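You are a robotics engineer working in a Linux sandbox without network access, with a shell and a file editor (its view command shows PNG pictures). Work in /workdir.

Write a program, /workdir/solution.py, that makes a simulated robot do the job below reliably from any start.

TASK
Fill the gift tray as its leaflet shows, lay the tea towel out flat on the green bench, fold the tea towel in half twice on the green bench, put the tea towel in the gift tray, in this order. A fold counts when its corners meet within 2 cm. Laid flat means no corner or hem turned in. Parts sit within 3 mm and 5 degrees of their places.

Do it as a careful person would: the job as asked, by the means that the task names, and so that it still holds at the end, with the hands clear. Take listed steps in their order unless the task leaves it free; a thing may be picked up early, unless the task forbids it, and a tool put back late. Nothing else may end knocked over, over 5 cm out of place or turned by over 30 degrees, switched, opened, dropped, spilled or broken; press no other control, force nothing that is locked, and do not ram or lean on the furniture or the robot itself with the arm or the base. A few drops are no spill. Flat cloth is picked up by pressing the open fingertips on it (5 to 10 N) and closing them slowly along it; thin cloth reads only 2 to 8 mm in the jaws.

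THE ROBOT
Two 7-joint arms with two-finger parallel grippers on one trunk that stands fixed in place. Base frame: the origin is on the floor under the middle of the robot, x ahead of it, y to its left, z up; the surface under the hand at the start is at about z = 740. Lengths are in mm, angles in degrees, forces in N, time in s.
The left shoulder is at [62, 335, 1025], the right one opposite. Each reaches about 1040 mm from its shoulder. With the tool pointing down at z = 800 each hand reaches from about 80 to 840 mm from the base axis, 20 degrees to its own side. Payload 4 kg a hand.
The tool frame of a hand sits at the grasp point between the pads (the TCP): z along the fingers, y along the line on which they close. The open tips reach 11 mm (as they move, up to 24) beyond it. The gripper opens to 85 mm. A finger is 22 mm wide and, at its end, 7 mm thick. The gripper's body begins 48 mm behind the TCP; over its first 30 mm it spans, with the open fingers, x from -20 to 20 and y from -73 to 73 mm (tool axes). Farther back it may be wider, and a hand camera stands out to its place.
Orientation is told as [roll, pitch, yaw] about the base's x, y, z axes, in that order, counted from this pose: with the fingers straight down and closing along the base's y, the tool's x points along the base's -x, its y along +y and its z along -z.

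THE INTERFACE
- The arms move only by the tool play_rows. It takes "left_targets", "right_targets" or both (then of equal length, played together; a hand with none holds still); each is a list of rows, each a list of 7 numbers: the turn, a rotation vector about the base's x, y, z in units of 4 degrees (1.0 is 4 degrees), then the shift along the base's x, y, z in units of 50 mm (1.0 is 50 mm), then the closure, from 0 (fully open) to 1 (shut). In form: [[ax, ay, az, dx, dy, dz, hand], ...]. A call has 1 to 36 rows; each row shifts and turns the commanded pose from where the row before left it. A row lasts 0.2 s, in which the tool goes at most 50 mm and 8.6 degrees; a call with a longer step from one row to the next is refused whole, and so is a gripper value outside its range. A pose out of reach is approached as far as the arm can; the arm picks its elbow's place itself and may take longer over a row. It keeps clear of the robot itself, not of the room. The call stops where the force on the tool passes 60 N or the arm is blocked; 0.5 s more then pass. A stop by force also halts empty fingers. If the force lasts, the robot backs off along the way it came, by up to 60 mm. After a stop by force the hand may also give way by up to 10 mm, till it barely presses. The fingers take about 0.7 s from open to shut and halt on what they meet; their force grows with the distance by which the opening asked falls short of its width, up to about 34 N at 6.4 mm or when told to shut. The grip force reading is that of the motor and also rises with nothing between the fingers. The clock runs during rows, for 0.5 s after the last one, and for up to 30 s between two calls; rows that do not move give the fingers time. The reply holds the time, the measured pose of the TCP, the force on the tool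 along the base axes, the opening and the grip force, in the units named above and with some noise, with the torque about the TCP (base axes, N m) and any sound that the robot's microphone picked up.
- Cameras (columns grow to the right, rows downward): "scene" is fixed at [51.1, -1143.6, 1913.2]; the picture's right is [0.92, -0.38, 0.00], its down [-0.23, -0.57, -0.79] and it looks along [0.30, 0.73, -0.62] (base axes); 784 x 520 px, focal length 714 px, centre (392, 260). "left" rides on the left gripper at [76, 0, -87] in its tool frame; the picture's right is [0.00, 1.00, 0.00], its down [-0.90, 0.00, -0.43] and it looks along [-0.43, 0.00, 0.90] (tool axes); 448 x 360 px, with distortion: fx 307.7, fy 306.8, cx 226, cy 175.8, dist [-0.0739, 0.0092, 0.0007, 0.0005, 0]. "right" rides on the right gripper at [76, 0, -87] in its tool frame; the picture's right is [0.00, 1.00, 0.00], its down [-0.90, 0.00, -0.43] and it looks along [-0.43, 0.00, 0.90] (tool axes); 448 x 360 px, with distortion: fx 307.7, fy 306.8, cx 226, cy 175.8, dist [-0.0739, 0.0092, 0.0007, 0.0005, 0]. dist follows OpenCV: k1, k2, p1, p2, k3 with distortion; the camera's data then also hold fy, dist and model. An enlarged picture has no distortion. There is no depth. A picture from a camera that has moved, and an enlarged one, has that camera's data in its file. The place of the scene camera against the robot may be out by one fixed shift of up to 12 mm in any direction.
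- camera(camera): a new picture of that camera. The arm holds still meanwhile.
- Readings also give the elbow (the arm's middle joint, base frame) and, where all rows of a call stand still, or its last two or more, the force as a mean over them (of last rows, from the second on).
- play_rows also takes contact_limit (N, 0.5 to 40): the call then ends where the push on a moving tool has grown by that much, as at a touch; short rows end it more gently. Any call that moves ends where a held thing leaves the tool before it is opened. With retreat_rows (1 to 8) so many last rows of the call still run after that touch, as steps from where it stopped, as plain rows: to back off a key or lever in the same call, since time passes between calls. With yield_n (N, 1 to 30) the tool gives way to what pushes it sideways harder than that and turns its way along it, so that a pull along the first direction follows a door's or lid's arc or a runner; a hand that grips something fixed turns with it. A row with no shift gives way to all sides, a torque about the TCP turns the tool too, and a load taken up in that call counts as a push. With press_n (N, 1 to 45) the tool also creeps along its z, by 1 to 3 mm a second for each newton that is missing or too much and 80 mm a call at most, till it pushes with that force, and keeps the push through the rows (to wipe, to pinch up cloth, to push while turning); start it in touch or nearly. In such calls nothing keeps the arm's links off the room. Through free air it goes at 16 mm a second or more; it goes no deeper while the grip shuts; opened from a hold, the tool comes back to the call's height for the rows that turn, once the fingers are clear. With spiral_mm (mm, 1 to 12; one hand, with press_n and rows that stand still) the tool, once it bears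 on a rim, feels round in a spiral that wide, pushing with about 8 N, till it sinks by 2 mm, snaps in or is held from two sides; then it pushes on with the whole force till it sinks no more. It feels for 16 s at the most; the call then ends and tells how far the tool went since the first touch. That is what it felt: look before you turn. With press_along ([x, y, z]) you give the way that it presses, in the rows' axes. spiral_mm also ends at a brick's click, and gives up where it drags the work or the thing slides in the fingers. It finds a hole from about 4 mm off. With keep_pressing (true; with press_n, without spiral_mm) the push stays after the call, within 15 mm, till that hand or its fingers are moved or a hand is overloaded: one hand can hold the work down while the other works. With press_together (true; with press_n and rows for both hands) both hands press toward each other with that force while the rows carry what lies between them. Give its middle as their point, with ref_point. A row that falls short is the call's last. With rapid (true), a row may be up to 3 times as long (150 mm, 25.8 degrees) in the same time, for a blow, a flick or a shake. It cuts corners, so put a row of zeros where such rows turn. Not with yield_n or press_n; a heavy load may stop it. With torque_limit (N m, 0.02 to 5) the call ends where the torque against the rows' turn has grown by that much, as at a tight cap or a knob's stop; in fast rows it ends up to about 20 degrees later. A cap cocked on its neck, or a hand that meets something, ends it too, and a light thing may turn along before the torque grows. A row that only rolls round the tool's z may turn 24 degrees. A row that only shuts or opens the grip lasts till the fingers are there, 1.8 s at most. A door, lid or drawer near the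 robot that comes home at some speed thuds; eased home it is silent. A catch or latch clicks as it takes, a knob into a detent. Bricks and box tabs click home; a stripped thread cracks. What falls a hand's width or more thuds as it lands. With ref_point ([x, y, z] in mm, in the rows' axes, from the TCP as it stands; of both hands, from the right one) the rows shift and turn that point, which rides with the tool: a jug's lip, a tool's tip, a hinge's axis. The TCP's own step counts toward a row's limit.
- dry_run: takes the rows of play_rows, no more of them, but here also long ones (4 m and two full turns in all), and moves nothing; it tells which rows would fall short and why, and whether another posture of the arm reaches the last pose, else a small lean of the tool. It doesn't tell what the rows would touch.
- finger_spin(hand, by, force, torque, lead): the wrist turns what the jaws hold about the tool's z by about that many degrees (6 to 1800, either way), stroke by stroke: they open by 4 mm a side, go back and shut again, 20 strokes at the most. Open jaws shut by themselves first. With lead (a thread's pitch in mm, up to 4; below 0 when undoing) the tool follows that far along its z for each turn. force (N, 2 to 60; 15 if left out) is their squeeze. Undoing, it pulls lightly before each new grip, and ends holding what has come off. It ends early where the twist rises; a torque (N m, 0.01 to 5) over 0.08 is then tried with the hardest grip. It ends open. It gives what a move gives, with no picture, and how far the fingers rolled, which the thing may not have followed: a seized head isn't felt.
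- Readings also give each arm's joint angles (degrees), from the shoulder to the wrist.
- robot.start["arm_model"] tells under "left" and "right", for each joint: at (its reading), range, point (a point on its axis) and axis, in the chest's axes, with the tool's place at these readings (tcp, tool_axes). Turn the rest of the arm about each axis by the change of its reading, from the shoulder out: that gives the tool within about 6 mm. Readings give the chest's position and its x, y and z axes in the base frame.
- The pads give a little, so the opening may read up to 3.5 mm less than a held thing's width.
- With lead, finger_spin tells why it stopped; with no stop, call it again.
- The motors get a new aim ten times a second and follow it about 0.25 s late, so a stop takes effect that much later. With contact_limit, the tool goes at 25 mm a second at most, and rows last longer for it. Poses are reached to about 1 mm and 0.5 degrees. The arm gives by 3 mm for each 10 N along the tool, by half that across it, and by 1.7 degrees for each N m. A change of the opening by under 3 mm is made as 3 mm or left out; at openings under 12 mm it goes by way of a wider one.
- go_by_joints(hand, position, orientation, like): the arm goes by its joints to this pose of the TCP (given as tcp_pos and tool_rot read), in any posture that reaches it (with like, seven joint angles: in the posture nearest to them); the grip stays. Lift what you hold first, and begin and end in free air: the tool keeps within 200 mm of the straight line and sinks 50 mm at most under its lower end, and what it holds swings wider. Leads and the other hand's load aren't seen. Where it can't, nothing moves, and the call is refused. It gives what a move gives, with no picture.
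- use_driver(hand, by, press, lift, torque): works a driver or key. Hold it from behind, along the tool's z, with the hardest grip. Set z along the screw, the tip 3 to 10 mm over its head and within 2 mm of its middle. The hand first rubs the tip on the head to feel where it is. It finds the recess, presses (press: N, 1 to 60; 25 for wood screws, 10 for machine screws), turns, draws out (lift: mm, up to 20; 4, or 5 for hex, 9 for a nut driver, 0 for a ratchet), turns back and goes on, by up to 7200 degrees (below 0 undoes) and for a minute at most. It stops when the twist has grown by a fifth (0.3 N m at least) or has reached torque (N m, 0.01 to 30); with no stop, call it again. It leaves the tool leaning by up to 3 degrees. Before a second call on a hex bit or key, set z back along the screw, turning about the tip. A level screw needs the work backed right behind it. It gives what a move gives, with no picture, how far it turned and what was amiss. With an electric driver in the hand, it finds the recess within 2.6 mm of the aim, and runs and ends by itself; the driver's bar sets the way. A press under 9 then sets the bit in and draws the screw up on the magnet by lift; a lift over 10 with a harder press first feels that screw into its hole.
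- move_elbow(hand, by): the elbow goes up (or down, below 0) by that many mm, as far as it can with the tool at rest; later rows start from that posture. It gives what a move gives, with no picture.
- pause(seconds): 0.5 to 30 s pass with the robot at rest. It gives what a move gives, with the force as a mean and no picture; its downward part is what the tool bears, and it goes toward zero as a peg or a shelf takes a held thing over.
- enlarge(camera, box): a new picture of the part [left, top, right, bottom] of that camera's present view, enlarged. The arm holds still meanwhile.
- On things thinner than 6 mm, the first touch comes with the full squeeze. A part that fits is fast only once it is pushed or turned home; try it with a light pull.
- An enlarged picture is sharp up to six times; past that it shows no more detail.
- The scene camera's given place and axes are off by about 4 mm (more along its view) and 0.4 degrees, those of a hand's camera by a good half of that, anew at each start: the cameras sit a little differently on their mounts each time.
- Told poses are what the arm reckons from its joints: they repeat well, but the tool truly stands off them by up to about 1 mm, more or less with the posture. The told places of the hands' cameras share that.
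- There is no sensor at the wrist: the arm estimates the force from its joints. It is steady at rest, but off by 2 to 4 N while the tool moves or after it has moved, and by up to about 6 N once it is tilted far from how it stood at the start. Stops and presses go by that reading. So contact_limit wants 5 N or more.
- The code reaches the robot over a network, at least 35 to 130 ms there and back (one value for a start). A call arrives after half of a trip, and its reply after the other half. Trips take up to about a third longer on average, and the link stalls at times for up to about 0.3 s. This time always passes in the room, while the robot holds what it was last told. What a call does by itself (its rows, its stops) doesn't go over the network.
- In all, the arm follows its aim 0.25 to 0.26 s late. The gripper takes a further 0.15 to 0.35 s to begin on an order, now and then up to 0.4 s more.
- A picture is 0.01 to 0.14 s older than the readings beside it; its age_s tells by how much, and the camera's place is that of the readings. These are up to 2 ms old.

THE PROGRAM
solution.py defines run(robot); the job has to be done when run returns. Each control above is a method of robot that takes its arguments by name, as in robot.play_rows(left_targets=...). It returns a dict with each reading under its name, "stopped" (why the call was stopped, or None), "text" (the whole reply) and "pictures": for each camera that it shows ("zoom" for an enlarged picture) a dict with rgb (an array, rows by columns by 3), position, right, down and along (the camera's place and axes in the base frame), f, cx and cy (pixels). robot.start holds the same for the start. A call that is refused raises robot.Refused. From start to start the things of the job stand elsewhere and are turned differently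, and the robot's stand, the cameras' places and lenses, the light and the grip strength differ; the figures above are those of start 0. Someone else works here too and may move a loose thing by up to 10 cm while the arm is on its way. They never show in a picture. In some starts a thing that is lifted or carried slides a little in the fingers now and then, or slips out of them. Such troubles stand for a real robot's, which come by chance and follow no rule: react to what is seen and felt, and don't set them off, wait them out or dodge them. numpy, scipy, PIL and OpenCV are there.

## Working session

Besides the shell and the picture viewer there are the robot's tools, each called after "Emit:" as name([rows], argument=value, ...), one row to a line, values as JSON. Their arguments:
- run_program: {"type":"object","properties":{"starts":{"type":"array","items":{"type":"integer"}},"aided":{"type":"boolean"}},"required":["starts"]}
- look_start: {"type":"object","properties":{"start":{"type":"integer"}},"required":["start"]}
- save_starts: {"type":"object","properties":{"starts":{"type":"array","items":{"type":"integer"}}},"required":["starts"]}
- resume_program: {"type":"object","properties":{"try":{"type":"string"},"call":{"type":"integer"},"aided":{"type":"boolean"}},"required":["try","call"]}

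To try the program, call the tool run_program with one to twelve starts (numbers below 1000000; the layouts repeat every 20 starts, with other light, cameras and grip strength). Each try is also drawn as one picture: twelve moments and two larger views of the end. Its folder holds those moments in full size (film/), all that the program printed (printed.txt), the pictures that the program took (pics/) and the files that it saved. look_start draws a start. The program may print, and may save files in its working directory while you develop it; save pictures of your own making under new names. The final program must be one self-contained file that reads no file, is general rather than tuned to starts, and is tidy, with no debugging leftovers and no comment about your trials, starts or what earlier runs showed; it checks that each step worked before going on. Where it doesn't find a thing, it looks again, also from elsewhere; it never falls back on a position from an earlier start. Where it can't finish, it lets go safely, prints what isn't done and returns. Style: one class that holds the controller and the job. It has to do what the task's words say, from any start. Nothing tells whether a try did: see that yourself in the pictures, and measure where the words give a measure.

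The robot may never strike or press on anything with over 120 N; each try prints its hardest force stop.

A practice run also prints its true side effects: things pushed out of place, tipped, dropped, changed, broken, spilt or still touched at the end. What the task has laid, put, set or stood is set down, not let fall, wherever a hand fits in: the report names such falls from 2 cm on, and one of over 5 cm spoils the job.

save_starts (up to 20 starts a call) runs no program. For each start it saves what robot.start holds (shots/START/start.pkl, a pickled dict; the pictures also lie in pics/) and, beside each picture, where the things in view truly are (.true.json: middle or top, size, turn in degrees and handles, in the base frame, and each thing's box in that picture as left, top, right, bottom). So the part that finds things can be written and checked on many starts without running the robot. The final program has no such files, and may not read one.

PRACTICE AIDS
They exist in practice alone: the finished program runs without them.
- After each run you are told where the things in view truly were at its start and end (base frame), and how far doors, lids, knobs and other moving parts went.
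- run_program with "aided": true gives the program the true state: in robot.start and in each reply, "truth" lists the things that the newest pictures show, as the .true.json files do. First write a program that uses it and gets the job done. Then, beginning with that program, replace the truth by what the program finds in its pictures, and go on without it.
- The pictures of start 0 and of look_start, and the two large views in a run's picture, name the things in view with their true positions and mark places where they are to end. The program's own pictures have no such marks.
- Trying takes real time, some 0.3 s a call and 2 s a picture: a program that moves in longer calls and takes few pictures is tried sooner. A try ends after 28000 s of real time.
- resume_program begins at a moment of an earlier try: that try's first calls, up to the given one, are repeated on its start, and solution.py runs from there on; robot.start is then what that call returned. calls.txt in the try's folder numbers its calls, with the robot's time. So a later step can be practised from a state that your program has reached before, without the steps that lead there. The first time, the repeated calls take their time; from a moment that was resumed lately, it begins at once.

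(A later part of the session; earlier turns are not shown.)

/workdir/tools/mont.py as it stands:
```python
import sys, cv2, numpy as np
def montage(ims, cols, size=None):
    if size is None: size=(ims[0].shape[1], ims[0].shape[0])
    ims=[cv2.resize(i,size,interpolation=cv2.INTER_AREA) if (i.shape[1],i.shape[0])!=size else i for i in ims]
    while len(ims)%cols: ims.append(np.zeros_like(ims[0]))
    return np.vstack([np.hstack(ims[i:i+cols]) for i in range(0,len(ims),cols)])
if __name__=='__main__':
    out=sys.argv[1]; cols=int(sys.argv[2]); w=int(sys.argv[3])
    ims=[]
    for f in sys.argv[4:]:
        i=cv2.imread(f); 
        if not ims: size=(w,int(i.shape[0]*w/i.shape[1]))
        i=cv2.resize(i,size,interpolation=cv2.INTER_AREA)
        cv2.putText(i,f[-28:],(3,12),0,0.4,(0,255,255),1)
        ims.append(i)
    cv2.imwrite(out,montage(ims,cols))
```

Emit:
run_program(starts=[124,125,126,127,128,129,130,131,132,133,134,135], aided=true)

```text
start 124: the program ran to its end; ended at 801 s after 430 calls; force stops 0; side effects: none; picture: runs/077_start124/film.png
truly, at the start (base frame, mm): gift tray middle [456.0, 333.0, 755.0], turned -87.0 degrees; candle tin middle [567.0, 114.0, 761.0], turned -103.0 degrees; match jar middle [483.0, 37.0, 769.0], turned -36.0 degrees; beeswax votive middle [295.0, 69.0, 765.0], turned -123.0 degrees; tin lid middle [628.0, 12.0, 746.0], turned -86.0 degrees; jar cork middle [282.0, -17.0, 751.0], turned -81.0 degrees; tea towel middle [407.0, -127.0, 763.0], its own corners [[506.0, -30.0, 757.0], [509.0, -123.0, 741.0], [307.0, -185.0, 741.0], [397.0, -77.0, 764.0]], 20% lying open; green bench top [588.0, -244.0, 740.0], turned -90.0 degrees; gift tray top [454.0, 371.0, 744.0], turned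 -87.0 degrees; gift tray leaflet middle [821.0, 108.0, 873.0], turned -91.0 degrees
truly, at the end (base frame, mm): gift tray middle [456.0, 333.0, 755.0], turned -87.0 degrees; candle tin middle [541.0, 241.0, 769.0], turned -94.0 degrees; match jar middle [456.0, 237.0, 777.0], turned -39.0 degrees; beeswax votive middle [376.0, 234.0, 773.0], turned -123.0 degrees; tin lid middle [541.0, 241.0, 787.0], turned -86.0 degrees; jar cork middle [456.0, 237.0, 808.0], turned -79.0 degrees; tea towel middle [439.0, -132.0, 741.0], its own corners [[582.0, -354.0, 741.0], [289.0, -343.0, 744.0], [301.0, 92.0, 741.0], [594.0, 76.0, 744.0]], 100% lying open; green bench top [588.0, -244.0, 740.0], turned -90.0 degrees; gift tray top [454.0, 371.0, 744.0], turned -87.0 degrees; yellow t-shirt middle [472.0, -568.0, 775.0], its own corners (two of the hem, then the upper outer ends) [[392.0, -564.0, 743.0], [468.0, -546.0, 742.0], [491.0, -667.0, 741.0], [413.0, -496.0, 743.0]], the middle of its top edge [566.0, -621.0, 742.0], 17% lying open
trying again: no two opposite corners were found
trying again: the towel was moved
trying again: the towel was moved
trying again: the towel was moved
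trying again: the towel was moved
trying again: the towel was moved
trying again: the towel was moved
trying again: the towel was moved
trying again: the towel is not in the fingers

start 125: the program ran to its end; ended at 848 s after 504 calls; force stops 0; side effects: none; picture: runs/077_start125/film.png
truly, at the start (base frame, mm): gift tray middle [494.0, 339.0, 755.0], turned -90.0 degrees; candle tin middle [576.0, 91.0, 761.0], turned -126.0 degrees; match jar middle [413.0, 147.0, 769.0], turned -83.0 degrees; beeswax votive middle [321.0, 18.0, 765.0], turned 176.0 degrees; tin lid middle [437.0, 70.0, 746.0], turned 3.0 degrees; jar cork middle [612.0, 3.0, 751.0], turned -109.0 degrees; tea towel middle [428.0, -133.0, 760.0], its own corners [[508.0, 2.0, 750.0], [534.0, -90.0, 741.0], [348.0, -255.0, 741.0], [469.0, -86.0, 783.0]], 26% lying open; green bench top [588.0, -244.0, 740.0], turned -90.0 degrees; gift tray top [494.0, 377.0, 744.0], turned -90.0 degrees; gift tray leaflet middle [778.0, 116.0, 873.0], turned -89.0 degrees
truly, at the end (base frame, mm): gift tray middle [493.0, 341.0, 755.0], turned -90.0 degrees; candle tin middle [576.0, 246.0, 769.0], turned -126.0 degrees; match jar middle [490.0, 245.0, 777.0], turned -83.0 degrees; beeswax votive middle [410.0, 245.0, 773.0], turned 175.0 degrees; tin lid middle [576.0, 246.0, 787.0], turned 3.0 degrees; jar cork middle [490.0, 245.0, 808.0], turned -110.0 degrees; tea towel middle [516.0, -181.0, 746.0], its own corners [[333.0, -362.0, 741.0], [618.0, -336.0, 752.0], [578.0, 66.0, 741.0], [532.0, -188.0, 756.0]], 53% lying open; green bench top [588.0, -244.0, 740.0], turned -90.0 degrees; gift tray top [493.0, 379.0, 744.0], turned -90.0 degrees; yellow t-shirt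 middle [472.0, -568.0, 775.0], its own corners (two of the hem, then the upper outer ends) [[392.0, -564.0, 743.0], [468.0, -546.0, 742.0], [490.0, -667.0, 741.0], [412.0, -496.0, 743.0]], the middle of its top edge [565.0, -621.0, 742.0], 17% lying open; gift tray leaflet middle [778.0, 116.0, 873.0], turned -89.0 degrees
trying again: the arm is held up
trying again: the towel was moved
trying again: the towel was moved
trying again: the towel was moved
trying again: the towel was moved

start 126: the program ran to its end; ended at 771 s after 506 calls; force stops 0; side effects: none; picture: runs/077_start126/film.png
truly, at the start (base frame, mm): gift tray middle [483.0, 320.0, 755.0], turned -85.0 degrees; candle tin middle [591.0, 49.0, 761.0], turned -110.0 degrees; match jar middle [376.0, 60.0, 769.0], turned 0.0 degrees; beeswax votive middle [265.0, 100.0, 765.0], turned 170.0 degrees; tin lid middle [439.0, 62.0, 746.0], turned 94.0 degrees; jar cork middle [290.0, 9.0, 751.0], turned -112.0 degrees; tea towel middle [414.0, -135.0, 766.0], its own corners [[496.0, -41.0, 750.0], [515.0, -110.0, 741.0], [384.0, -215.0, 842.0], [444.0, -44.0, 763.0]], 18% lying open; green bench top [588.0, -244.0, 740.0], turned -90.0 degrees; gift tray top [480.0, 358.0, 744.0], turned -85.0 degrees; gift tray leaflet middle [791.0, 151.0, 873.0], turned -101.0 degrees
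truly, at the end (base frame, mm): gift tray middle [482.0, 321.0, 755.0], turned -86.0 degrees; candle tin middle [571.0, 231.0, 769.0], turned -110.0 degrees; match jar middle [485.0, 224.0, 777.0], turned -5.0 degrees; beeswax votive middle [405.0, 219.0, 773.0], turned 170.0 degrees; tin lid middle [571.0, 231.0, 787.0], turned 147.0 degrees; jar cork middle [485.0, 224.0, 808.0], turned -97.0 degrees; tea towel middle [490.0, 378.0, 751.0], its own corners [[390.0, 416.0, 764.0], [362.0, 403.0, 746.0], [374.0, 413.0, 749.0], [382.0, 417.0, 758.0]], 26% lying open; green bench top [588.0, -244.0, 740.0], turned -90.0 degrees; gift tray top [479.0, 359.0, 744.0], turned -86.0 degrees; yellow t-shirt middle [472.0, -568.0, 775.0], its own corners (two of the hem, then the upper outer ends) [[392.0, -564.0, 743.0], [468.0, -546.0, 742.0], [490.0, -667.0, 741.0], [412.0, -496.0, 743.0]], the middle of its top edge [565.0, -621.0, 742.0], 17% lying open; folded yellow t-shirt middle [460.0, -835.0, 771.0], turned -89.0 degrees; gift tray leaflet middle [791.0, 151.0, 873.0], turned -101.0 degrees; folded yellow t-shirt middle [457.0, -832.0, 750.0], turned -91.0 degrees
trying again: the towel is not in the fingers
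all done

start 127: the program ran to its end; ended at 772 s after 456 calls; force stops 0; side effects: none; picture: runs/077_start127/film.png
truly, at the start (base frame, mm): gift tray middle [419.0, 304.0, 755.0], turned -96.0 degrees; candle tin middle [538.0, 96.0, 761.0], turned -69.0 degrees; match jar middle [608.0, 135.0, 769.0], turned -74.0 degrees; beeswax votive middle [452.0, 69.0, 765.0], turned 117.0 degrees; tin lid middle [286.0, 15.0, 746.0], turned -87.0 degrees; jar cork middle [370.0, 39.0, 751.0], turned 32.0 degrees; tea towel middle [380.0, -123.0, 761.0], its own corners [[476.0, -21.0, 751.0], [485.0, -75.0, 746.0], [312.0, -248.0, 741.0], [408.0, -42.0, 762.0]], 21% lying open; green bench top [588.0, -244.0, 740.0], turned -90.0 degrees; gift tray top [422.0, 342.0, 744.0], turned -96.0 degrees; gift tray leaflet middle [761.0, 136.0, 873.0], turned -94.0 degrees
truly, at the end (base frame, mm): gift tray middle [431.0, 300.0, 755.0], turned -94.0 degrees; candle tin middle [506.0, 199.0, 769.0], turned -64.0 degrees; match jar middle [421.0, 204.0, 777.0], turned -80.0 degrees; beeswax votive middle [342.0, 210.0, 773.0], turned 118.0 degrees; tin lid middle [506.0, 199.0, 787.0], turned -82.0 degrees; jar cork middle [421.0, 204.0, 808.0], turned 26.0 degrees; tea towel middle [460.0, -119.0, 741.0], its own corners [[589.0, -349.0, 741.0], [295.0, -317.0, 743.0], [333.0, 109.0, 741.0], [624.0, 79.0, 741.0]], 100% lying open; green bench top [588.0, -244.0, 740.0], turned -90.0 degrees; gift tray top [434.0, 338.0, 744.0], turned -94.0 degrees; yellow t-shirt middle [472.0, -568.0, 775.0], its own corners (two of the hem, then the upper outer ends) [[392.0, -564.0, 743.0], [468.0, -546.0, 742.0], [491.0, -667.0, 741.0], [413.0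, -496.0, 743.0]], the middle of its top edge [566.0, -621.0, 742.0], 17% lying open; gift tray leaflet middle [761.0, 136.0, 873.0], turned -94.0 degrees
trying again: the towel is not in the fingers
trying again: the towel is not in the fingers
trying again: the towel was moved
trying again: the towel was moved
trying again: the towel is not in the fingers
trying again: the towel is not in the fingers
trying again: the towel is not in the fingers

start 128: the program ran to its end; ended at 740 s after 503 calls; force stops 0; side effects: none; picture: runs/077_start128/film.png
truly, at the start (base frame, mm): gift tray middle [436.0, 319.0, 755.0], turned -93.0 degrees; candle tin middle [612.0, 30.0, 761.0], turned -88.0 degrees; match jar middle [582.0, 121.0, 769.0], turned -2.0 degrees; beeswax votive middle [309.0, 121.0, 765.0], turned 165.0 degrees; tin lid middle [456.0, 44.0, 746.0], turned 126.0 degrees; jar cork middle [359.0, 38.0, 751.0], turned -76.0 degrees; tea towel middle [415.0, -133.0, 770.0], its own corners [[549.0, -85.0, 764.0], [508.0, -151.0, 746.0], [321.0, -150.0, 741.0], [475.0, -87.0, 780.0]], 17% lying open; green bench top [588.0, -244.0, 740.0], turned -90.0 degrees; gift tray top [438.0, 357.0, 744.0], turned -93.0 degrees; gift tray leaflet middle [805.0, 118.0, 873.0], turned -82.0 degrees; yellow t-shirt middle [472.0, -568.0, 775.0], its own corners (two of the hem, then the upper outer ends) [[392.0, -564.0, 743.0], [468.0, -546.0, 742.0], [491.0, -667.0, 741.0], [413.0, -496.0, 743.0]], the middle of its top edge [566.0, -621.0, 742.0], 17% lying open
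truly, at the end (base frame, mm): gift tray middle [435.0, 320.0, 755.0], turned -93.0 degrees; candle tin middle [513.0, 221.0, 769.0], turned -89.0 degrees; match jar middle [427.0, 225.0, 777.0], turned -1.0 degrees; beeswax votive middle [346.0, 229.0, 773.0], turned 166.0 degrees; tin lid middle [513.0, 221.0, 787.0], turned 126.0 degrees; jar cork middle [427.0, 225.0, 808.0], turned -76.0 degrees; tea towel middle [528.0, -172.0, 761.0], its own corners [[477.0, -132.0, 767.0], [498.0, -92.0, 741.0], [469.0, -93.0, 744.0], [479.0, -151.0, 770.0]], 17% lying open; green bench top [588.0, -244.0, 740.0], turned -90.0 degrees; gift tray top [437.0, 358.0, 744.0], turned -93.0 degrees; yellow t-shirt middle [472.0, -568.0, 775.0], its own corners (two of the hem, then the upper outer ends) [[392.0, -564.0, 743.0], [468.0, -546.0, 742.0], [491.0, -667.0, 741.0], [413.0, -496.0, 743.0]], the middle of its top edge [566.0, -621.0, 742.0], 17% lying open
trying again: the towel is not in the fingers
trying again: the towel is not in the fingers
trying again: the towel was moved
trying again: the towel is not in the fingers
trying again: the arm is held up
trying again: the towel's end does not lie on the bench

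start 129: the program ran to its end; ended at 697 s after 464 calls; force stops 0; side effects: none; picture: runs/077_start129/film.png
truly, at the start (base frame, mm): gift tray middle [412.0, 346.0, 755.0], turned -94.0 degrees; candle tin middle [548.0, 129.0, 761.0], turned -102.0 degrees; match jar middle [315.0, 144.0, 769.0], turned 77.0 degrees; beeswax votive middle [243.0, 84.0, 765.0], turned 124.0 degrees; tin lid middle [444.0, 99.0, 746.0], turned -137.0 degrees; jar cork middle [224.0, 189.0, 751.0], turned -23.0 degrees; tea towel middle [335.0, -98.0, 759.0], its own corners [[468.0, -8.0, 750.0], [442.0, -95.0, 741.0], [256.0, -148.0, 741.0], [293.0, -19.0, 762.0]], 25% lying open; green bench top [538.0, -194.0, 740.0], turned -90.0 degrees; gift tray top [414.0, 384.0, 744.0], turned -94.0 degrees; gift tray leaflet middle [701.0, 295.0, 873.0], turned -91.0 degrees
truly, at the end (base frame, mm): gift tray middle [412.0, 347.0, 755.0], turned -94.0 degrees; candle tin middle [487.0, 247.0, 769.0], turned -62.0 degrees; match jar middle [402.0, 252.0, 777.0], turned 77.0 degrees; beeswax votive middle [323.0, 257.0, 773.0], turned 124.0 degrees; tin lid middle [487.0, 247.0, 787.0], turned -137.0 degrees; jar cork middle [402.0, 252.0, 808.0], turned -37.0 degrees; tea towel middle [410.0, -136.0, 741.0], its own corners [[265.0, -357.0, 744.0], [551.0, -333.0, 748.0], [551.0, 77.0, 753.0], [267.0, 80.0, 744.0]], 97% lying open; green bench top [538.0, -194.0, 740.0], turned -90.0 degrees; gift tray top [414.0, 385.0, 744.0], turned -94.0 degrees; yellow t-shirt middle [422.0, -518.0, 775.0], its own corners (two of the hem, then the upper outer ends) [[342.0, -514.0, 743.0], [418.0, -496.0, 742.0], [440.0, -617.0, 741.0], [362.0, -446.0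, 743.0]], the middle of its top edge [515.0, -571.0, 742.0], 17% lying open
trying again: the towel is not in the fingers
trying again: the towel was moved
trying again: the towel was moved

start 130: the program ran to its end; ended at 771 s after 502 calls; force stops 0; side effects: none; picture: runs/077_start130/film.png
truly, at the start (base frame, mm): gift tray middle [440.0, 377.0, 755.0], turned -84.0 degrees; candle tin middle [565.0, 162.0, 761.0], turned -110.0 degrees; match jar middle [378.0, 136.0, 769.0], turned -159.0 degrees; beeswax votive middle [278.0, 88.0, 765.0], turned -14.0 degrees; tin lid middle [458.0, 105.0, 746.0], turned 39.0 degrees; jar cork middle [653.0, -22.0, 751.0], turned 147.0 degrees; tea towel middle [394.0, -97.0, 761.0], its own corners [[474.0, 30.0, 754.0], [484.0, -66.0, 748.0], [305.0, -224.0, 741.0], [430.0, -50.0, 785.0]], 23% lying open; green bench top [588.0, -194.0, 740.0], turned -90.0 degrees; gift tray top [436.0, 415.0, 744.0], turned -84.0 degrees; gift tray leaflet middle [777.0, 240.0, 873.0], turned -86.0 degrees
truly, at the end (base frame, mm): gift tray middle [440.0, 378.0, 755.0], turned -84.0 degrees; candle tin middle [531.0, 290.0, 769.0], turned -110.0 degrees; match jar middle [445.0, 281.0, 777.0], turned -160.0 degrees; beeswax votive middle [365.0, 274.0, 773.0], turned -13.0 degrees; tin lid middle [531.0, 290.0, 787.0], turned 19.0 degrees; jar cork middle [445.0, 281.0, 808.0], turned 147.0 degrees; tea towel middle [461.0, -127.0, 741.0], its own corners [[590.0, -347.0, 741.0], [310.0, -319.0, 758.0], [333.0, 103.0, 747.0], [618.0, 66.0, 755.0]], 99% lying open; green bench top [588.0, -194.0, 740.0], turned -90.0 degrees; gift tray top [436.0, 415.0, 744.0], turned -84.0 degrees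; yellow t-shirt middle [472.0, -518.0, 775.0], its own corners (two of the hem, then the upper outer ends) [[392.0, -514.0, 743.0], [468.0, -496.0, 742.0], [491.0, -617.0, 741.0], [413.0, -446.0, 743.0]], the middle of its top edge [566.0, -571.0, 742.0], 17% lying open
trying again: the towel was moved

start 131: the program ran to its end; ended at 963 s after 492 calls; force stops 0; side effects: none; picture: runs/077_start131/film.png
truly, at the start (base frame, mm): gift tray middle [526.0, 311.0, 755.0], turned -92.0 degrees; candle tin middle [618.0, 101.0, 761.0], turned -92.0 degrees; match jar middle [351.0, -1.0, 769.0], turned -92.0 degrees; beeswax votive middle [481.0, 90.0, 765.0], turned 87.0 degrees; tin lid middle [635.0, -7.0, 746.0], turned -68.0 degrees; jar cork middle [399.0, 68.0, 751.0], turned 107.0 degrees; tea towel middle [440.0, -150.0, 761.0], its own corners [[587.0, -129.0, 752.0], [541.0, -194.0, 741.0], [309.0, -210.0, 741.0], [497.0, -128.0, 785.0]], 23% lying open; green bench top [638.0, -244.0, 740.0], turned -90.0 degrees; gift tray top [527.0, 349.0, 744.0], turned -92.0 degrees; gift tray leaflet middle [823.0, 139.0, 873.0], turned -85.0 degrees
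truly, at the end (base frame, mm): gift tray middle [525.0, 312.0, 755.0], turned -92.0 degrees; candle tin middle [603.0, 214.0, 769.0], turned -95.0 degrees; match jar middle [518.0, 216.0, 777.0], turned -92.0 degrees; beeswax votive middle [437.0, 220.0, 773.0], turned 86.0 degrees; tin lid middle [603.0, 214.0, 787.0], turned -68.0 degrees; jar cork middle [518.0, 216.0, 808.0], turned 103.0 degrees; tea towel middle [463.0, -141.0, 742.0], its own corners [[611.0, 75.0, 745.0], [322.0, 76.0, 741.0], [318.0, -357.0, 741.0], [597.0, -334.0, 752.0]], 98% lying open; green bench top [638.0, -244.0, 740.0], turned -90.0 degrees; gift tray top [526.0, 350.0, 744.0], turned -92.0 degrees; yellow t-shirt middle [522.0, -568.0, 775.0], its own corners (two of the hem, then the upper outer ends) [[442.0, -564.0, 743.0], [518.0, -546.0, 742.0], [540.0, -667.0, 741.0], [462.0, -496.0, 743.0]], the middle of its top edge [615.0, -621.0, 742.0], 17% lying open
trying again: no two opposite corners were found
trying again: the towel is not in the fingers
trying again: the towel was moved
trying again: the towel was moved
trying again: the towel was moved
trying again: the towel was moved
trying again: the towel was moved
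trying again: the towel was moved

start 132: the program ran to its end; ended at 745 s after 447 calls; force stops 0; side effects: none; picture: runs/077_start132/film.png
truly, at the start (base frame, mm): gift tray middle [364.0, 383.0, 755.0], turned -92.0 degrees; candle tin middle [512.0, 107.0, 761.0], turned -126.0 degrees; match jar middle [602.0, 252.0, 769.0], turned 137.0 degrees; beeswax votive middle [301.0, 95.0, 765.0], turned -114.0 degrees; tin lid middle [422.0, 170.0, 746.0], turned -173.0 degrees; jar cork middle [346.0, 194.0, 751.0], turned -130.0 degrees; tea towel middle [342.0, -106.0, 762.0], its own corners [[491.0, -60.0, 756.0], [449.0, -136.0, 743.0], [226.0, -151.0, 741.0], [354.0, -105.0, 822.0]], 23% lying open; green bench top [538.0, -194.0, 740.0], turned -90.0 degrees; gift tray top [366.0, 421.0, 744.0], turned -92.0 degrees; gift tray leaflet middle [759.0, 214.0, 873.0], turned -85.0 degrees
truly, at the end (base frame, mm): gift tray middle [365.0, 383.0, 755.0], turned -92.0 degrees; candle tin middle [443.0, 284.0, 769.0], turned -126.0 degrees; match jar middle [358.0, 287.0, 777.0], turned 137.0 degrees; beeswax votive middle [278.0, 290.0, 773.0], turned -114.0 degrees; tin lid middle [443.0, 284.0, 787.0], turned 167.0 degrees; jar cork middle [358.0, 287.0, 808.0], turned -130.0 degrees; tea towel middle [373.0, 427.0, 752.0], its own corners [[277.0, 441.0, 759.0], [263.0, 493.0, 749.0], [263.0, 496.0, 745.0], [278.0, 437.0, 760.0]], 27% lying open; green bench top [538.0, -194.0, 740.0], turned -90.0 degrees; gift tray top [366.0, 421.0, 744.0], turned -92.0 degrees; yellow t-shirt middle [422.0, -518.0, 775.0], its own corners (two of the hem, then the upper outer ends) [[342.0, -514.0, 743.0], [418.0, -496.0,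 742.0], [440.0, -617.0, 741.0], [362.0, -446.0, 743.0]], the middle of its top edge [515.0, -571.0, 742.0], 17% lying open; folded yellow t-shirt middle [410.0, -785.0, 771.0], turned -89.0 degrees; folded yellow t-shirt middle [407.0, -782.0, 750.0], turned -91.0 degrees

start 133: the program ran to its end; ended at 1106 s after 598 calls; force stops 0; side effects: none; picture: runs/077_start133/film.png
truly, at the start (base frame, mm): gift tray middle [491.0, 321.0, 755.0], turned 93.0 degrees; candle tin middle [649.0, 114.0, 761.0], turned -92.0 degrees; match jar middle [442.0, 52.0, 769.0], turned -8.0 degrees; beeswax votive middle [535.0, 83.0, 765.0], turned -106.0 degrees; tin lid middle [633.0, -72.0, 746.0], turned 35.0 degrees; jar cork middle [337.0, 114.0, 751.0], turned -110.0 degrees; tea towel middle [485.0, -139.0, 760.0], its own corners [[587.0, -34.0, 759.0], [582.0, -112.0, 741.0], [376.0, -218.0, 741.0], [457.0, -72.0, 745.0]], 20% lying open; green bench top [638.0, -244.0, 740.0], turned -90.0 degrees; gift tray top [493.0, 283.0, 744.0], turned 93.0 degrees; gift tray leaflet middle [851.0, 159.0, 873.0], turned -82.0 degrees
truly, at the end (base frame, mm): gift tray middle [491.0, 321.0, 755.0], turned 93.0 degrees; candle tin middle [404.0, 413.0, 769.0], turned -92.0 degrees; tin lid middle [404.0, 413.0, 787.0], turned -35.0 degrees; jar cork middle [490.0, 417.0, 808.0], turned -110.0 degrees; tea towel middle [459.0, -131.0, 742.0], its own corners [[317.0, -354.0, 742.0], [605.0, -336.0, 751.0], [603.0, 81.0, 741.0], [312.0, 78.0, 741.0]], 100% lying open; green bench top [638.0, -244.0, 740.0], turned -90.0 degrees; yellow t-shirt middle [522.0, -569.0, 775.0], its own corners (two of the hem, then the upper outer ends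) [[442.0, -564.0, 743.0], [518.0, -546.0, 742.0], [540.0, -667.0, 741.0], [462.0, -496.0, 743.0]], the middle of its top edge [615.0, -621.0, 742.0], 17% lying open
trying again: the towel was moved
trying again: the towel's end does not lie on the bench
trying again: the towel's end does not lie on the bench
trying again: the towel was moved

start 134: the program ran to its end; ended at 621 s after 424 calls; force stops 0; side effects: none; picture: runs/077_start134/film.png
truly, at the start (base frame, mm): gift tray middle [483.0, 298.0, 755.0], turned -88.0 degrees; candle tin middle [565.0, 18.0, 761.0], turned -106.0 degrees; match jar middle [448.0, 36.0, 769.0], turned 113.0 degrees; beeswax votive middle [303.0, 103.0, 765.0], turned -168.0 degrees; tin lid middle [545.0, 105.0, 746.0], turned -95.0 degrees; jar cork middle [327.0, 26.0, 751.0], turned 106.0 degrees; tea towel middle [387.0, -158.0, 762.0], its own corners [[510.0, -76.0, 757.0], [495.0, -150.0, 741.0], [270.0, -210.0, 741.0], [441.0, -121.0, 787.0]], 22% lying open; green bench top [588.0, -244.0, 740.0], turned -90.0 degrees; gift tray top [482.0, 336.0, 744.0], turned -88.0 degrees; gift tray leaflet middle [775.0, 168.0, 873.0], turned -81.0 degrees
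truly, at the end (base frame, mm): gift tray middle [481.0, 300.0, 755.0], turned -88.0 degrees; candle tin middle [566.0, 207.0, 769.0], turned -106.0 degrees; match jar middle [481.0, 203.0, 777.0], turned 113.0 degrees; beeswax votive middle [400.0, 201.0, 773.0], turned -169.0 degrees; tin lid middle [566.0, 207.0, 788.0], turned -94.0 degrees; jar cork middle [481.0, 203.0, 808.0], turned 106.0 degrees; tea towel middle [471.0, 343.0, 750.0], its own corners [[373.0, 382.0, 745.0], [371.0, 408.0, 746.0], [373.0, 414.0, 745.0], [374.0, 384.0, 746.0]], 26% lying open; green bench top [588.0, -244.0, 740.0], turned -90.0 degrees; gift tray top [479.0, 338.0, 744.0], turned -88.0 degrees; yellow t-shirt middle [472.0, -568.0, 775.0], its own corners (two of the hem, then the upper outer ends) [[392.0, -564.0, 743.0], [468.0, -546.0, 742.0], [490.0, -667.0, 741.0], [412.0, -496.0, 743.0]], the middle of its top edge [565.0, -621.0, 742.0], 17% lying open; gift tray leaflet middle [775.0, 168.0, 873.0], turned -81.0 degrees; folded yellow t-shirt middle [460.0, -835.0, 771.0], turned -89.0 degrees; folded yellow t-shirt middle [457.0, -832.0, 750.0], turned -91.0 degrees
all done

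start 135: the program ran to its end; ended at 613 s after 424 calls; force stops 0; side effects: none; picture: runs/077_start135/film.png
truly, at the start (base frame, mm): gift tray middle [434.0, 314.0, 755.0], turned 101.0 degrees; candle tin middle [572.0, 99.0, 761.0], turned -81.0 degrees; match jar middle [446.0, 41.0, 769.0], turned -162.0 degrees; beeswax votive middle [301.0, 22.0, 765.0], turned 96.0 degrees; tin lid middle [499.0, 106.0, 746.0], turned -90.0 degrees; jar cork middle [580.0, 12.0, 751.0], turned -104.0 degrees; tea towel middle [395.0, -114.0, 760.0], its own corners [[536.0, -52.0, 747.0], [487.0, -127.0, 741.0], [266.0, -145.0, 741.0], [388.0, -49.0, 749.0]], 26% lying open; green bench top [588.0, -244.0, 740.0], turned -90.0 degrees; gift tray top [441.0, 276.0, 744.0], turned 101.0 degrees; gift tray leaflet middle [777.0, 209.0, 873.0], turned -76.0 degrees
truly, at the end (base frame, mm): gift tray middle [434.0, 313.0, 755.0], turned 100.0 degrees; candle tin middle [337.0, 394.0, 769.0], turned -82.0 degrees; match jar middle [421.0, 408.0, 777.0], turned -169.0 degrees; beeswax votive middle [499.0, 422.0, 773.0], turned 95.0 degrees; tin lid middle [337.0, 394.0, 787.0], turned -90.0 degrees; jar cork middle [421.0, 408.0, 808.0], turned -105.0 degrees; tea towel middle [463.0, 271.0, 754.0], its own corners [[322.0, 309.0, 753.0], [496.0, 302.0, 745.0], [343.0, 300.0, 745.0], [332.0, 310.0, 751.0]], 28% lying open; green bench top [588.0, -244.0, 740.0], turned -90.0 degrees; gift tray top [441.0, 276.0, 744.0], turned 100.0 degrees; yellow t-shirt middle [472.0, -568.0, 775.0], its own corners (two of the hem, then the upper outer ends) [[392.0, -564.0, 743.0], [468.0, -546.0, 742.0], [490.0, -667.0, 741.0], [412.0, -496.0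, 743.0]], the middle of its top edge [565.0, -621.0, 742.0], 17% lying open; gift tray leaflet middle [777.0, 209.0, 873.0], turned -76.0 degrees; folded yellow t-shirt middle [460.0, -835.0, 771.0], turned -89.0 degrees; folded yellow t-shirt middle [457.0, -832.0, 750.0], turned -91.0 degrees
all done
```

```bash
cd /workdir && python3 tools/seq.py 077
```

```text
077_start124 
  [036 0.2 [94,142,119,211,253,123]] f-1: P[3.1] t251 P[3.1] t188 (again) P[5.9] t198 P[2.7] t173 P[4.3] t182 !corners were found
  [047 0.22 [43,97,147,88,97,159]] f-1: P[2.7] t352 P[12.1] S458
  [051 0.57 [225,292,408,428,500,219]] f-1: way 0 near !towel was moved
  [054 0.57 [225,292,408,428,500,219]] f-1: way 0 near !towel was moved
  [057 0.57 [225,292,408,428,500,219]] f-1: way 0 near !towel was moved
  [060 0.57 [225,292,408,428,500,219]] f-1: way 0 near !towel was moved
  [063 0.57 [225,292,408,428,500,219]] f-1: way 0 near !towel was moved
  [066 0.57 [225,292,408,428,500,219]] f-1: way 0 near !towel was moved
  [069 0.57 [225,292,408,428,500,219]] f-1: way 0 near !towel was moved
  [072 0.57 [225,292,408,428,500,219]] f-1: (again) P[0.0] !in the fingers
  [074 0.59 [254,291,430,427,507,218]] f-1: way 0 near P[2.0,5.9] S385
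  [079 1.0 [292,293,430,435,527,518]] fs: real time 2224 END [080 1.0 [293,293,430,435,527,518]]
077_start125 
  [032 0.26 [96,212,102,249,303,77]] f-1: P[2.3] t346 P[2.6] S459
  [036 0.57 [271,272,419,415,516,194]] f-1: way 0 near P[11.6,2.3] S381
  [041 1.0 [292,293,431,425,528,508]] fs:
  [042 1.0 [293,293,432,426,529,510]] f0: P[2.0,2.3] S267
  [055 0.52 [295,274,33,11,286,283]] f1: (again) P[12.9,3.3]
  [074 0.27 [18,33,13,8,26,27]] f2: P[8.2] !is held up
  [080 0.18 [33,30,5,12,25,37]] f-1: P[4.0] t121 !towel was moved
  [084 0.17 [190,119,28,88,115,189]] f-1: P[2.3] t297 (again) P[2.3] t299 P[3.6] t318 P[2.3] S460
  [092 0.51 [262,277,396,422,512,185]] f-1: way 0 near P[2.6,2.0] S382
  [097 0.53 [286,259,265,404,493,171]] f-1: way 0 near !towel was moved
  [100 0.53 [286,259,265,404,493,171]] f-1: way 0 near !towel was moved
  [103 0.53 [286,259,265,404,493,171]] f-1: way 0 near !towel was moved real time 2628 END [106 0.53 [286,259,265,404,493,171]]
077_start126 
  [032 0.18 [72,198,54,196,226,99]] f-1: P[3.2] t227 P[2.4] t204 P[3.2] t256 P[3.2] t319 P[2.4] S460
  [042 0.47 [275,228,303,415,495,193]] f-1: way 0 near P[2.4,2.4] S376
  [047 0.81 [294,188,429,410,513,447]] f-1: way 0 near (again) P[1.6,2.4] S386
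  [052 0.95 [283,296,414,432,517,508]] f-1: way 0 near P[1.9,6.5] S386
  [057 0.98 [266,290,436,407,520,488]] f-1: way 0 near P[1.9,2.4] S386
  [062 0.97 [282,292,422,433,519,511]] f-1: way 0 near P[2.4,1.9] S385
  [067 1.0 [295,297,437,420,527,514]] fs:
  [068 1.0 [295,296,437,422,528,515]] f0: P[2.7,1.9] S267 !in the fingers
  [077 0.52 [296,281,19,10,296,282]] f1: (again) P[13.2,3.2]
  [094 0.26 [17,12,16,10,16,20]] f2: P[4.3] real time 2672 END [103 0.26 [36,13,10,16,22,27]]
077_start127 
  [032 0.21 [55,228,72,245,280,85]] f-1: P[3.1] t228 P[4.1] t257 P[4.8] t216 (again) P[2.7] t267 P[2.7] S457
  [042 0.57 [230,254,402,394,510,198]] f-1: way 0 near P[0.0,2.0] !in the fingers
  [047 0.56 [231,256,404,391,510,197]] f-1: way 0 near P[0.0,2.0] !in the fingers
  [052 0.56 [229,258,410,403,509,210]] f-1: way 0 near !towel was moved
  [054 0.56 [229,258,410,403,509,210]] f-1: way 0 near !towel was moved
  [056 0.56 [229,258,410,403,509,210]] f-1: way 0 near P[0.0,2.0] !in the fingers
  [061 0.57 [234,259,410,403,511,207]] f-1: way 0 near P[0.0,2.0] !in the fingers
  [066 0.57 [231,259,411,401,509,209]] f-1: way 0 near P[0.0,2.0] !in the fingers
  [071 0.57 [241,261,412,407,510,207]] f-1: P[2.4] t337 (again) P[2.7] S458
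  [075 0.59 [234,250,424,404,518,219]] f-1: way 0 near (again) P[2.7,1.7] S385
  [080 0.95 [297,250,431,418,511,498]] f-1: way 0 near P[1.7,2.0] S384
  [085 1.0 [296,292,429,428,525,514]] fs: real time 2318 END [086 1.0 [296,293,429,428,525,515]]
077_start128 
  [032 0.17 [80,171,76,187,238,80]] f-1: P[3.2] t218 P[3.2] t196 P[2.4] t360 P[2.8] S348
  [040 0.52 [286,269,407,392,224,371]] f-1: way 0 near P[0.0,1.2] !in the fingers
  [045 0.52 [287,269,415,396,231,379]] f-1: way 0 near P[0.4,1.2] !in the fingers
  [050 0.53 [286,259,409,396,232,381]] f-1: way 0 near !towel was moved
  [052 0.53 [286,259,409,396,232,381]] f-1: way 0 near P[0.0,2.8] !in the fingers
  [057 0.52 [274,249,416,396,241,402]] f-1: way 0 near (again) P[2.0,2.4] S380
  [062 0.98 [287,291,423,430,517,513]] f-1: way 0 near P[2.0,2.4] S386
  [067 1.0 [292,293,426,429,515,521]] fs:
  [068 1.0 [292,294,426,429,516,521]] f0: (again) P[1.6,2.4] S266
  [081 0.5 [290,281,9,9,286,285]] f1: (again) P[3.2,2.8]
  [100 0.27 [22,23,7,7,22,21]] f2: P[13.6] !is held up
  [106 0.21 [44,26,19,22,30,30]] f-1: P[6.0] !on the bench real time 2456 END [109 0.17 [52,64,19,29,46,68]]
077_start129 
  [033 0.25 [91,136,176,193,254,169]] f-1: P[2.3] t329 P[3.2] S459
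  [037 0.59 [264,285,396,413,496,178]] f-1: way 0 near (again) P[2.9,1.6] S382
  [042 0.98 [287,284,429,413,520,497]] f-1: way 0 near P[2.0,0.7] !in the fingers
  [047 0.6 [287,245,347,374,419,148]] f-1: P[2.3] t314 P[2.9] S459
  [051 0.54 [283,218,409,332,465,162]] f-1: way 0 near !towel was moved
  [053 0.54 [283,218,409,332,465,162]] f-1: way 0 near !towel was moved
  [055 0.54 [283,218,409,332,465,162]] f-1: way 0 near P[2.9,2.3] S358
  [061 0.96 [282,293,433,401,525,487]] f-1: way 0 far P[2.9,2.9] S376
  [067 0.96 [289,257,429,407,494,504]] f-1: way 0 far P[2.9,2.9] S383
  [073 0.99 [289,291,437,414,522,507]] f-1: way 0 far P[2.3,3.2] S385
  [079 0.97 [287,290,436,411,522,502]] f-1: way 0 far P[4.9,2.9] S384
  [085 0.97 [287,284,437,410,521,501]] f-1: way 0 far P[2.9,2.3] S386 real time 2292 END [091 0.97 [287,284,437,410,520,501]]
077_start130 
  [032 0.23 [97,219,96,239,305,67]] f-1: P[2.0] t327 P[2.4] S460
  [036 0.56 [282,258,390,431,509,194]] f-1: way 0 near P[2.8,2.0] S384
  [041 0.98 [295,286,434,422,526,509]] f-1: way 0 near (again) P[1.6,2.0] S385
  [046 0.99 [289,294,424,431,523,511]] fs:
  [047 0.99 [290,295,425,432,525,513]] f0: P[1.6,2.4] S267
  [060 0.5 [292,281,6,16,283,290]] f1: P[5.6,11.2] !towel was moved
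  [073 0.45 [286,147,6,139,147,286]] f-1: P[10.8] t314 P[4.0] S457
  [077 0.57 [156,287,388,373,240,424]] f-1: way 0 near P[2.4,3.2] S385
  [082 0.84 [208,231,433,390,482,449]] f-1: way 0 near P[3.2,2.0] S385
  [087 0.99 [271,293,421,409,518,485]] fs:
  [088 0.99 [282,295,422,420,519,501]] f-1: way 0 near P[2.4,2.4] S384
  [093 0.97 [286,291,429,406,517,498]] f-1: way 0 near P[2.0,2.0] S385 real time 2357 END [098 0.99 [282,288,414,423,518,493]]
077_start131 
  [032 0.23 [80,210,96,233,290,91]] f-1: (again) P[2.9] t234 (again) (again) P[3.2] t166 (again) P[4.0] t233 (again) (again) P[3.2] t219 P[3.2] t202 !corners were found
  [044 0.26 [70,81,144,172,125,157]] f-1: P[4.0] t180 P[2.9] t306 P[3.6] S456
  [050 0.29 [266,148,391,248,484,128]] f-1: P[3.6] t324 P[2.5] S460
  [054 0.49 [264,232,282,417,511,274]] f-1: way 0 near P[0.0,13.1] !in the fingers
  [059 0.53 [268,237,285,416,515,283]] f-1: way 0 near !towel was moved
  [062 0.53 [268,237,285,416,515,283]] f-1: way 0 near !towel was moved
  [065 0.53 [268,237,285,416,515,283]] f-1: way 0 near !towel was moved
  [068 0.53 [268,237,285,416,515,283]] f-1: way 0 near !towel was moved
  [071 0.53 [268,237,285,416,515,283]] f-1: way 0 near !towel was moved
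  [074 0.53 [268,237,285,416,515,283]] f-1: way 0 near !towel was moved
  [077 0.53 [268,237,285,416,515,283]] f-1: (again) (again) P[4.0] t295 P[2.9] t317 P[12.3] S459
  [083 0.56 [266,207,427,391,509,221]] f-1: way 0 near (again) P[11.6,2.1] S386 real time 3047 END [088 0.98 [289,280,409,433,522,494]]
077_start132 
  [033 0.23 [88,158,159,224,281,127]] f-1: (again) P[2.8] t235 P[3.2] t181 P[2.8] t235 (again) (again) P[3.2] t304 P[2.3] S458
  [043 0.58 [278,202,421,416,505,239]] f-1: way 0 near P[2.8,2.3] S382
  [048 0.8 [231,200,424,411,497,442]] f-1: way 0 near P[6.9,2.1] S386
  [053 0.99 [283,283,416,432,519,500]] fs:
  [054 0.99 [289,290,423,432,522,511]] f0: (again) (again) P[3.2,2.3] S267
  [067 0.51 [293,277,19,15,288,282]] f1: P[6.4,8.5] P[8.5] real time 2546 END [095 0.27 [55,63,4,5,58,59]]
077_start133 
  [032 0.2 [80,167,136,232,281,131]] f-1: P[3.2] t217 P[3.2] t223 (again) P[3.2] t250 P[3.2] t229 P[2.3] t352 P[2.9] S459
  [044 0.6 [281,260,433,405,500,205]] f-1: way 0 near (again) P[2.0,2.9] S386
  [049 0.91 [252,293,424,433,523,491]] f-1: way 0 near P[2.3,2.0] S385
  [054 0.89 [229,276,434,418,510,477]] f-1: way 0 near P[2.0,2.3] S385
  [059 0.99 [295,284,410,429,523,496]] fs:
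  [060 0.99 [294,291,420,430,526,506]] f0: P[1.6,2.3] S267
  [073 0.49 [295,277,18,16,286,286]] f-1: (again) P[3.6] t142 !towel was moved
  [079 0.19 [109,82,27,52,60,128]] f-1: P[13.7] t79 P[10.0] !on the bench
  [087 0.17 [100,88,38,49,63,131]] f-1: (again) P[3.6] !on the bench
  [090 0.23 [131,190,79,30,114,203]] f-1: P[2.9] t185 P[2.9] t325 (again) P[3.2] S459
  [096 0.6 [284,246,414,403,490,199]] f-1: way 0 near !towel was moved
  [098 0.6 [284,246,414,403,490,199]] f-1: way 0 near P[2.0,2.0] S377 real time 3780 END [103 1.0 [289,291,432,417,521,507]]
077_start134 
  [032 0.22 [77,198,88,233,275,77]] f-1: P[3.2] t239 P[10.4] t217 P[9.2] t333 P[2.9] S461
  [040 0.6 [272,241,412,420,509,212]] f-1: way 0 near P[2.9,2.3] S378
  [045 0.99 [289,290,428,413,524,496]] f-1: way 0 near P[3.2,2.0] S384
  [050 0.98 [290,295,423,430,519,516]] fs:
  [051 0.99 [291,295,424,430,520,516]] f0: P[2.0,2.3] S266
  [064 0.51 [293,287,10,8,290,290]] f1: P[7.9,3.2]
  [083 0.27 [24,32,5,14,29,26]] f2: P[7.9] real time 2007 END [092 0.26 [26,30,2,6,32,24]]
077_start135 
  [033 0.26 [90,155,148,222,286,126]] f-1: P[2.9] t334 (again) P[2.9] S459
  [037 0.59 [278,258,414,426,513,205]] f-1: way 0 near P[2.5,2.5] S384
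  [042 0.98 [288,286,434,411,521,500]] f-1: way 0 near P[2.9,2.5] S385
  [047 0.97 [288,284,415,426,519,498]] f-1: way 0 near P[2.5,3.6] S385
  [052 0.98 [285,287,429,411,522,494]] fs:
  [053 0.98 [292,292,431,416,525,503]] f0: P[2.9,2.5] S264
  [066 0.5 [293,265,29,18,287,271]] f1: P[6.8,7.2]
  [085 0.27 [27,16,25,6,27,11]] f2: P[7.6] real time 1959 END [094 0.28 [174,16,10,153,24,164]]
```

```bash
cd /workdir && grep -h -A1 -B3 'TROUBLE.*moved' runs/077_start124/log.txt | grep -e '^# corner' | head -4; for s in 125 127 128 129 131 133; do grep -B3 'TROUBLE.*moved' runs/077_start$s/log.txt | grep -e '^# corner' | tail -1; done; python3 tools/mont.py view/a.png 6 300 runs/077_start124/05[1-3]*.jpg runs/077_start125/09[7-9]*.jpg runs/077_start127/04[2-6]*.jpg runs/077_start127/053*.jpg runs/077_start128/04[0-4]*.jpg runs/077_start128/051*.jpg runs/077_start129/05[1-2]*.jpg runs/077_start131/059*.jpg runs/077_start131/06[01]*.jpg runs/077_start133/09[67]*.jpg
```

```text
# corner [324. -42.] [318.7 -48.5] true minus seen [[2.0, 4.0, 1.0], [44.0, -211.0, 5.0]]
# corner [ 576. -344.] [ 551.6 -381.9] true minus seen [[-1.0, 1.0, 20.0], [-189.0, 123.0, 5.0]]
# corner [324. -44.] [318.1 -49. ] true minus seen [[3.0, 5.0, 1.0], [45.0, -210.0, 5.0]]
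# corner [ 578. -340.] [ 551.9 -382. ] true minus seen [[-1.0, 1.0, 20.0], [-189.0, 123.0, 5.0]]
# corner [ 548. -356.] [ 600.3 -356.2] true minus seen [[18.0, 20.0, 12.0], [-68.0, 168.0, 16.0]]
# corner [580. 122.] [555.9 172.3] true minus seen [[6.0, -12.0, 4.0], [-202.0, -164.0, 1.0]]
# corner [560.  54.] [530.7  73.4] true minus seen [[26.0, -15.0, 22.0], [-221.0, -90.0, 7.0]]
# corner [500.  96.] [464.8 123.1] true minus seen [[17.0, -30.0, 34.0], [-167.0, -142.0, 3.0]]
# corner [ 564. -350.] [ 538.5 -389.2] true minus seen [[-1.0, 0.0, 1.0], [33.0, 234.0, 13.0]]
# corner [574.  82.] [548.7 118.8] true minus seen [[9.0, -10.0, 24.0], [-192.0, -150.0, 1.0]]
```

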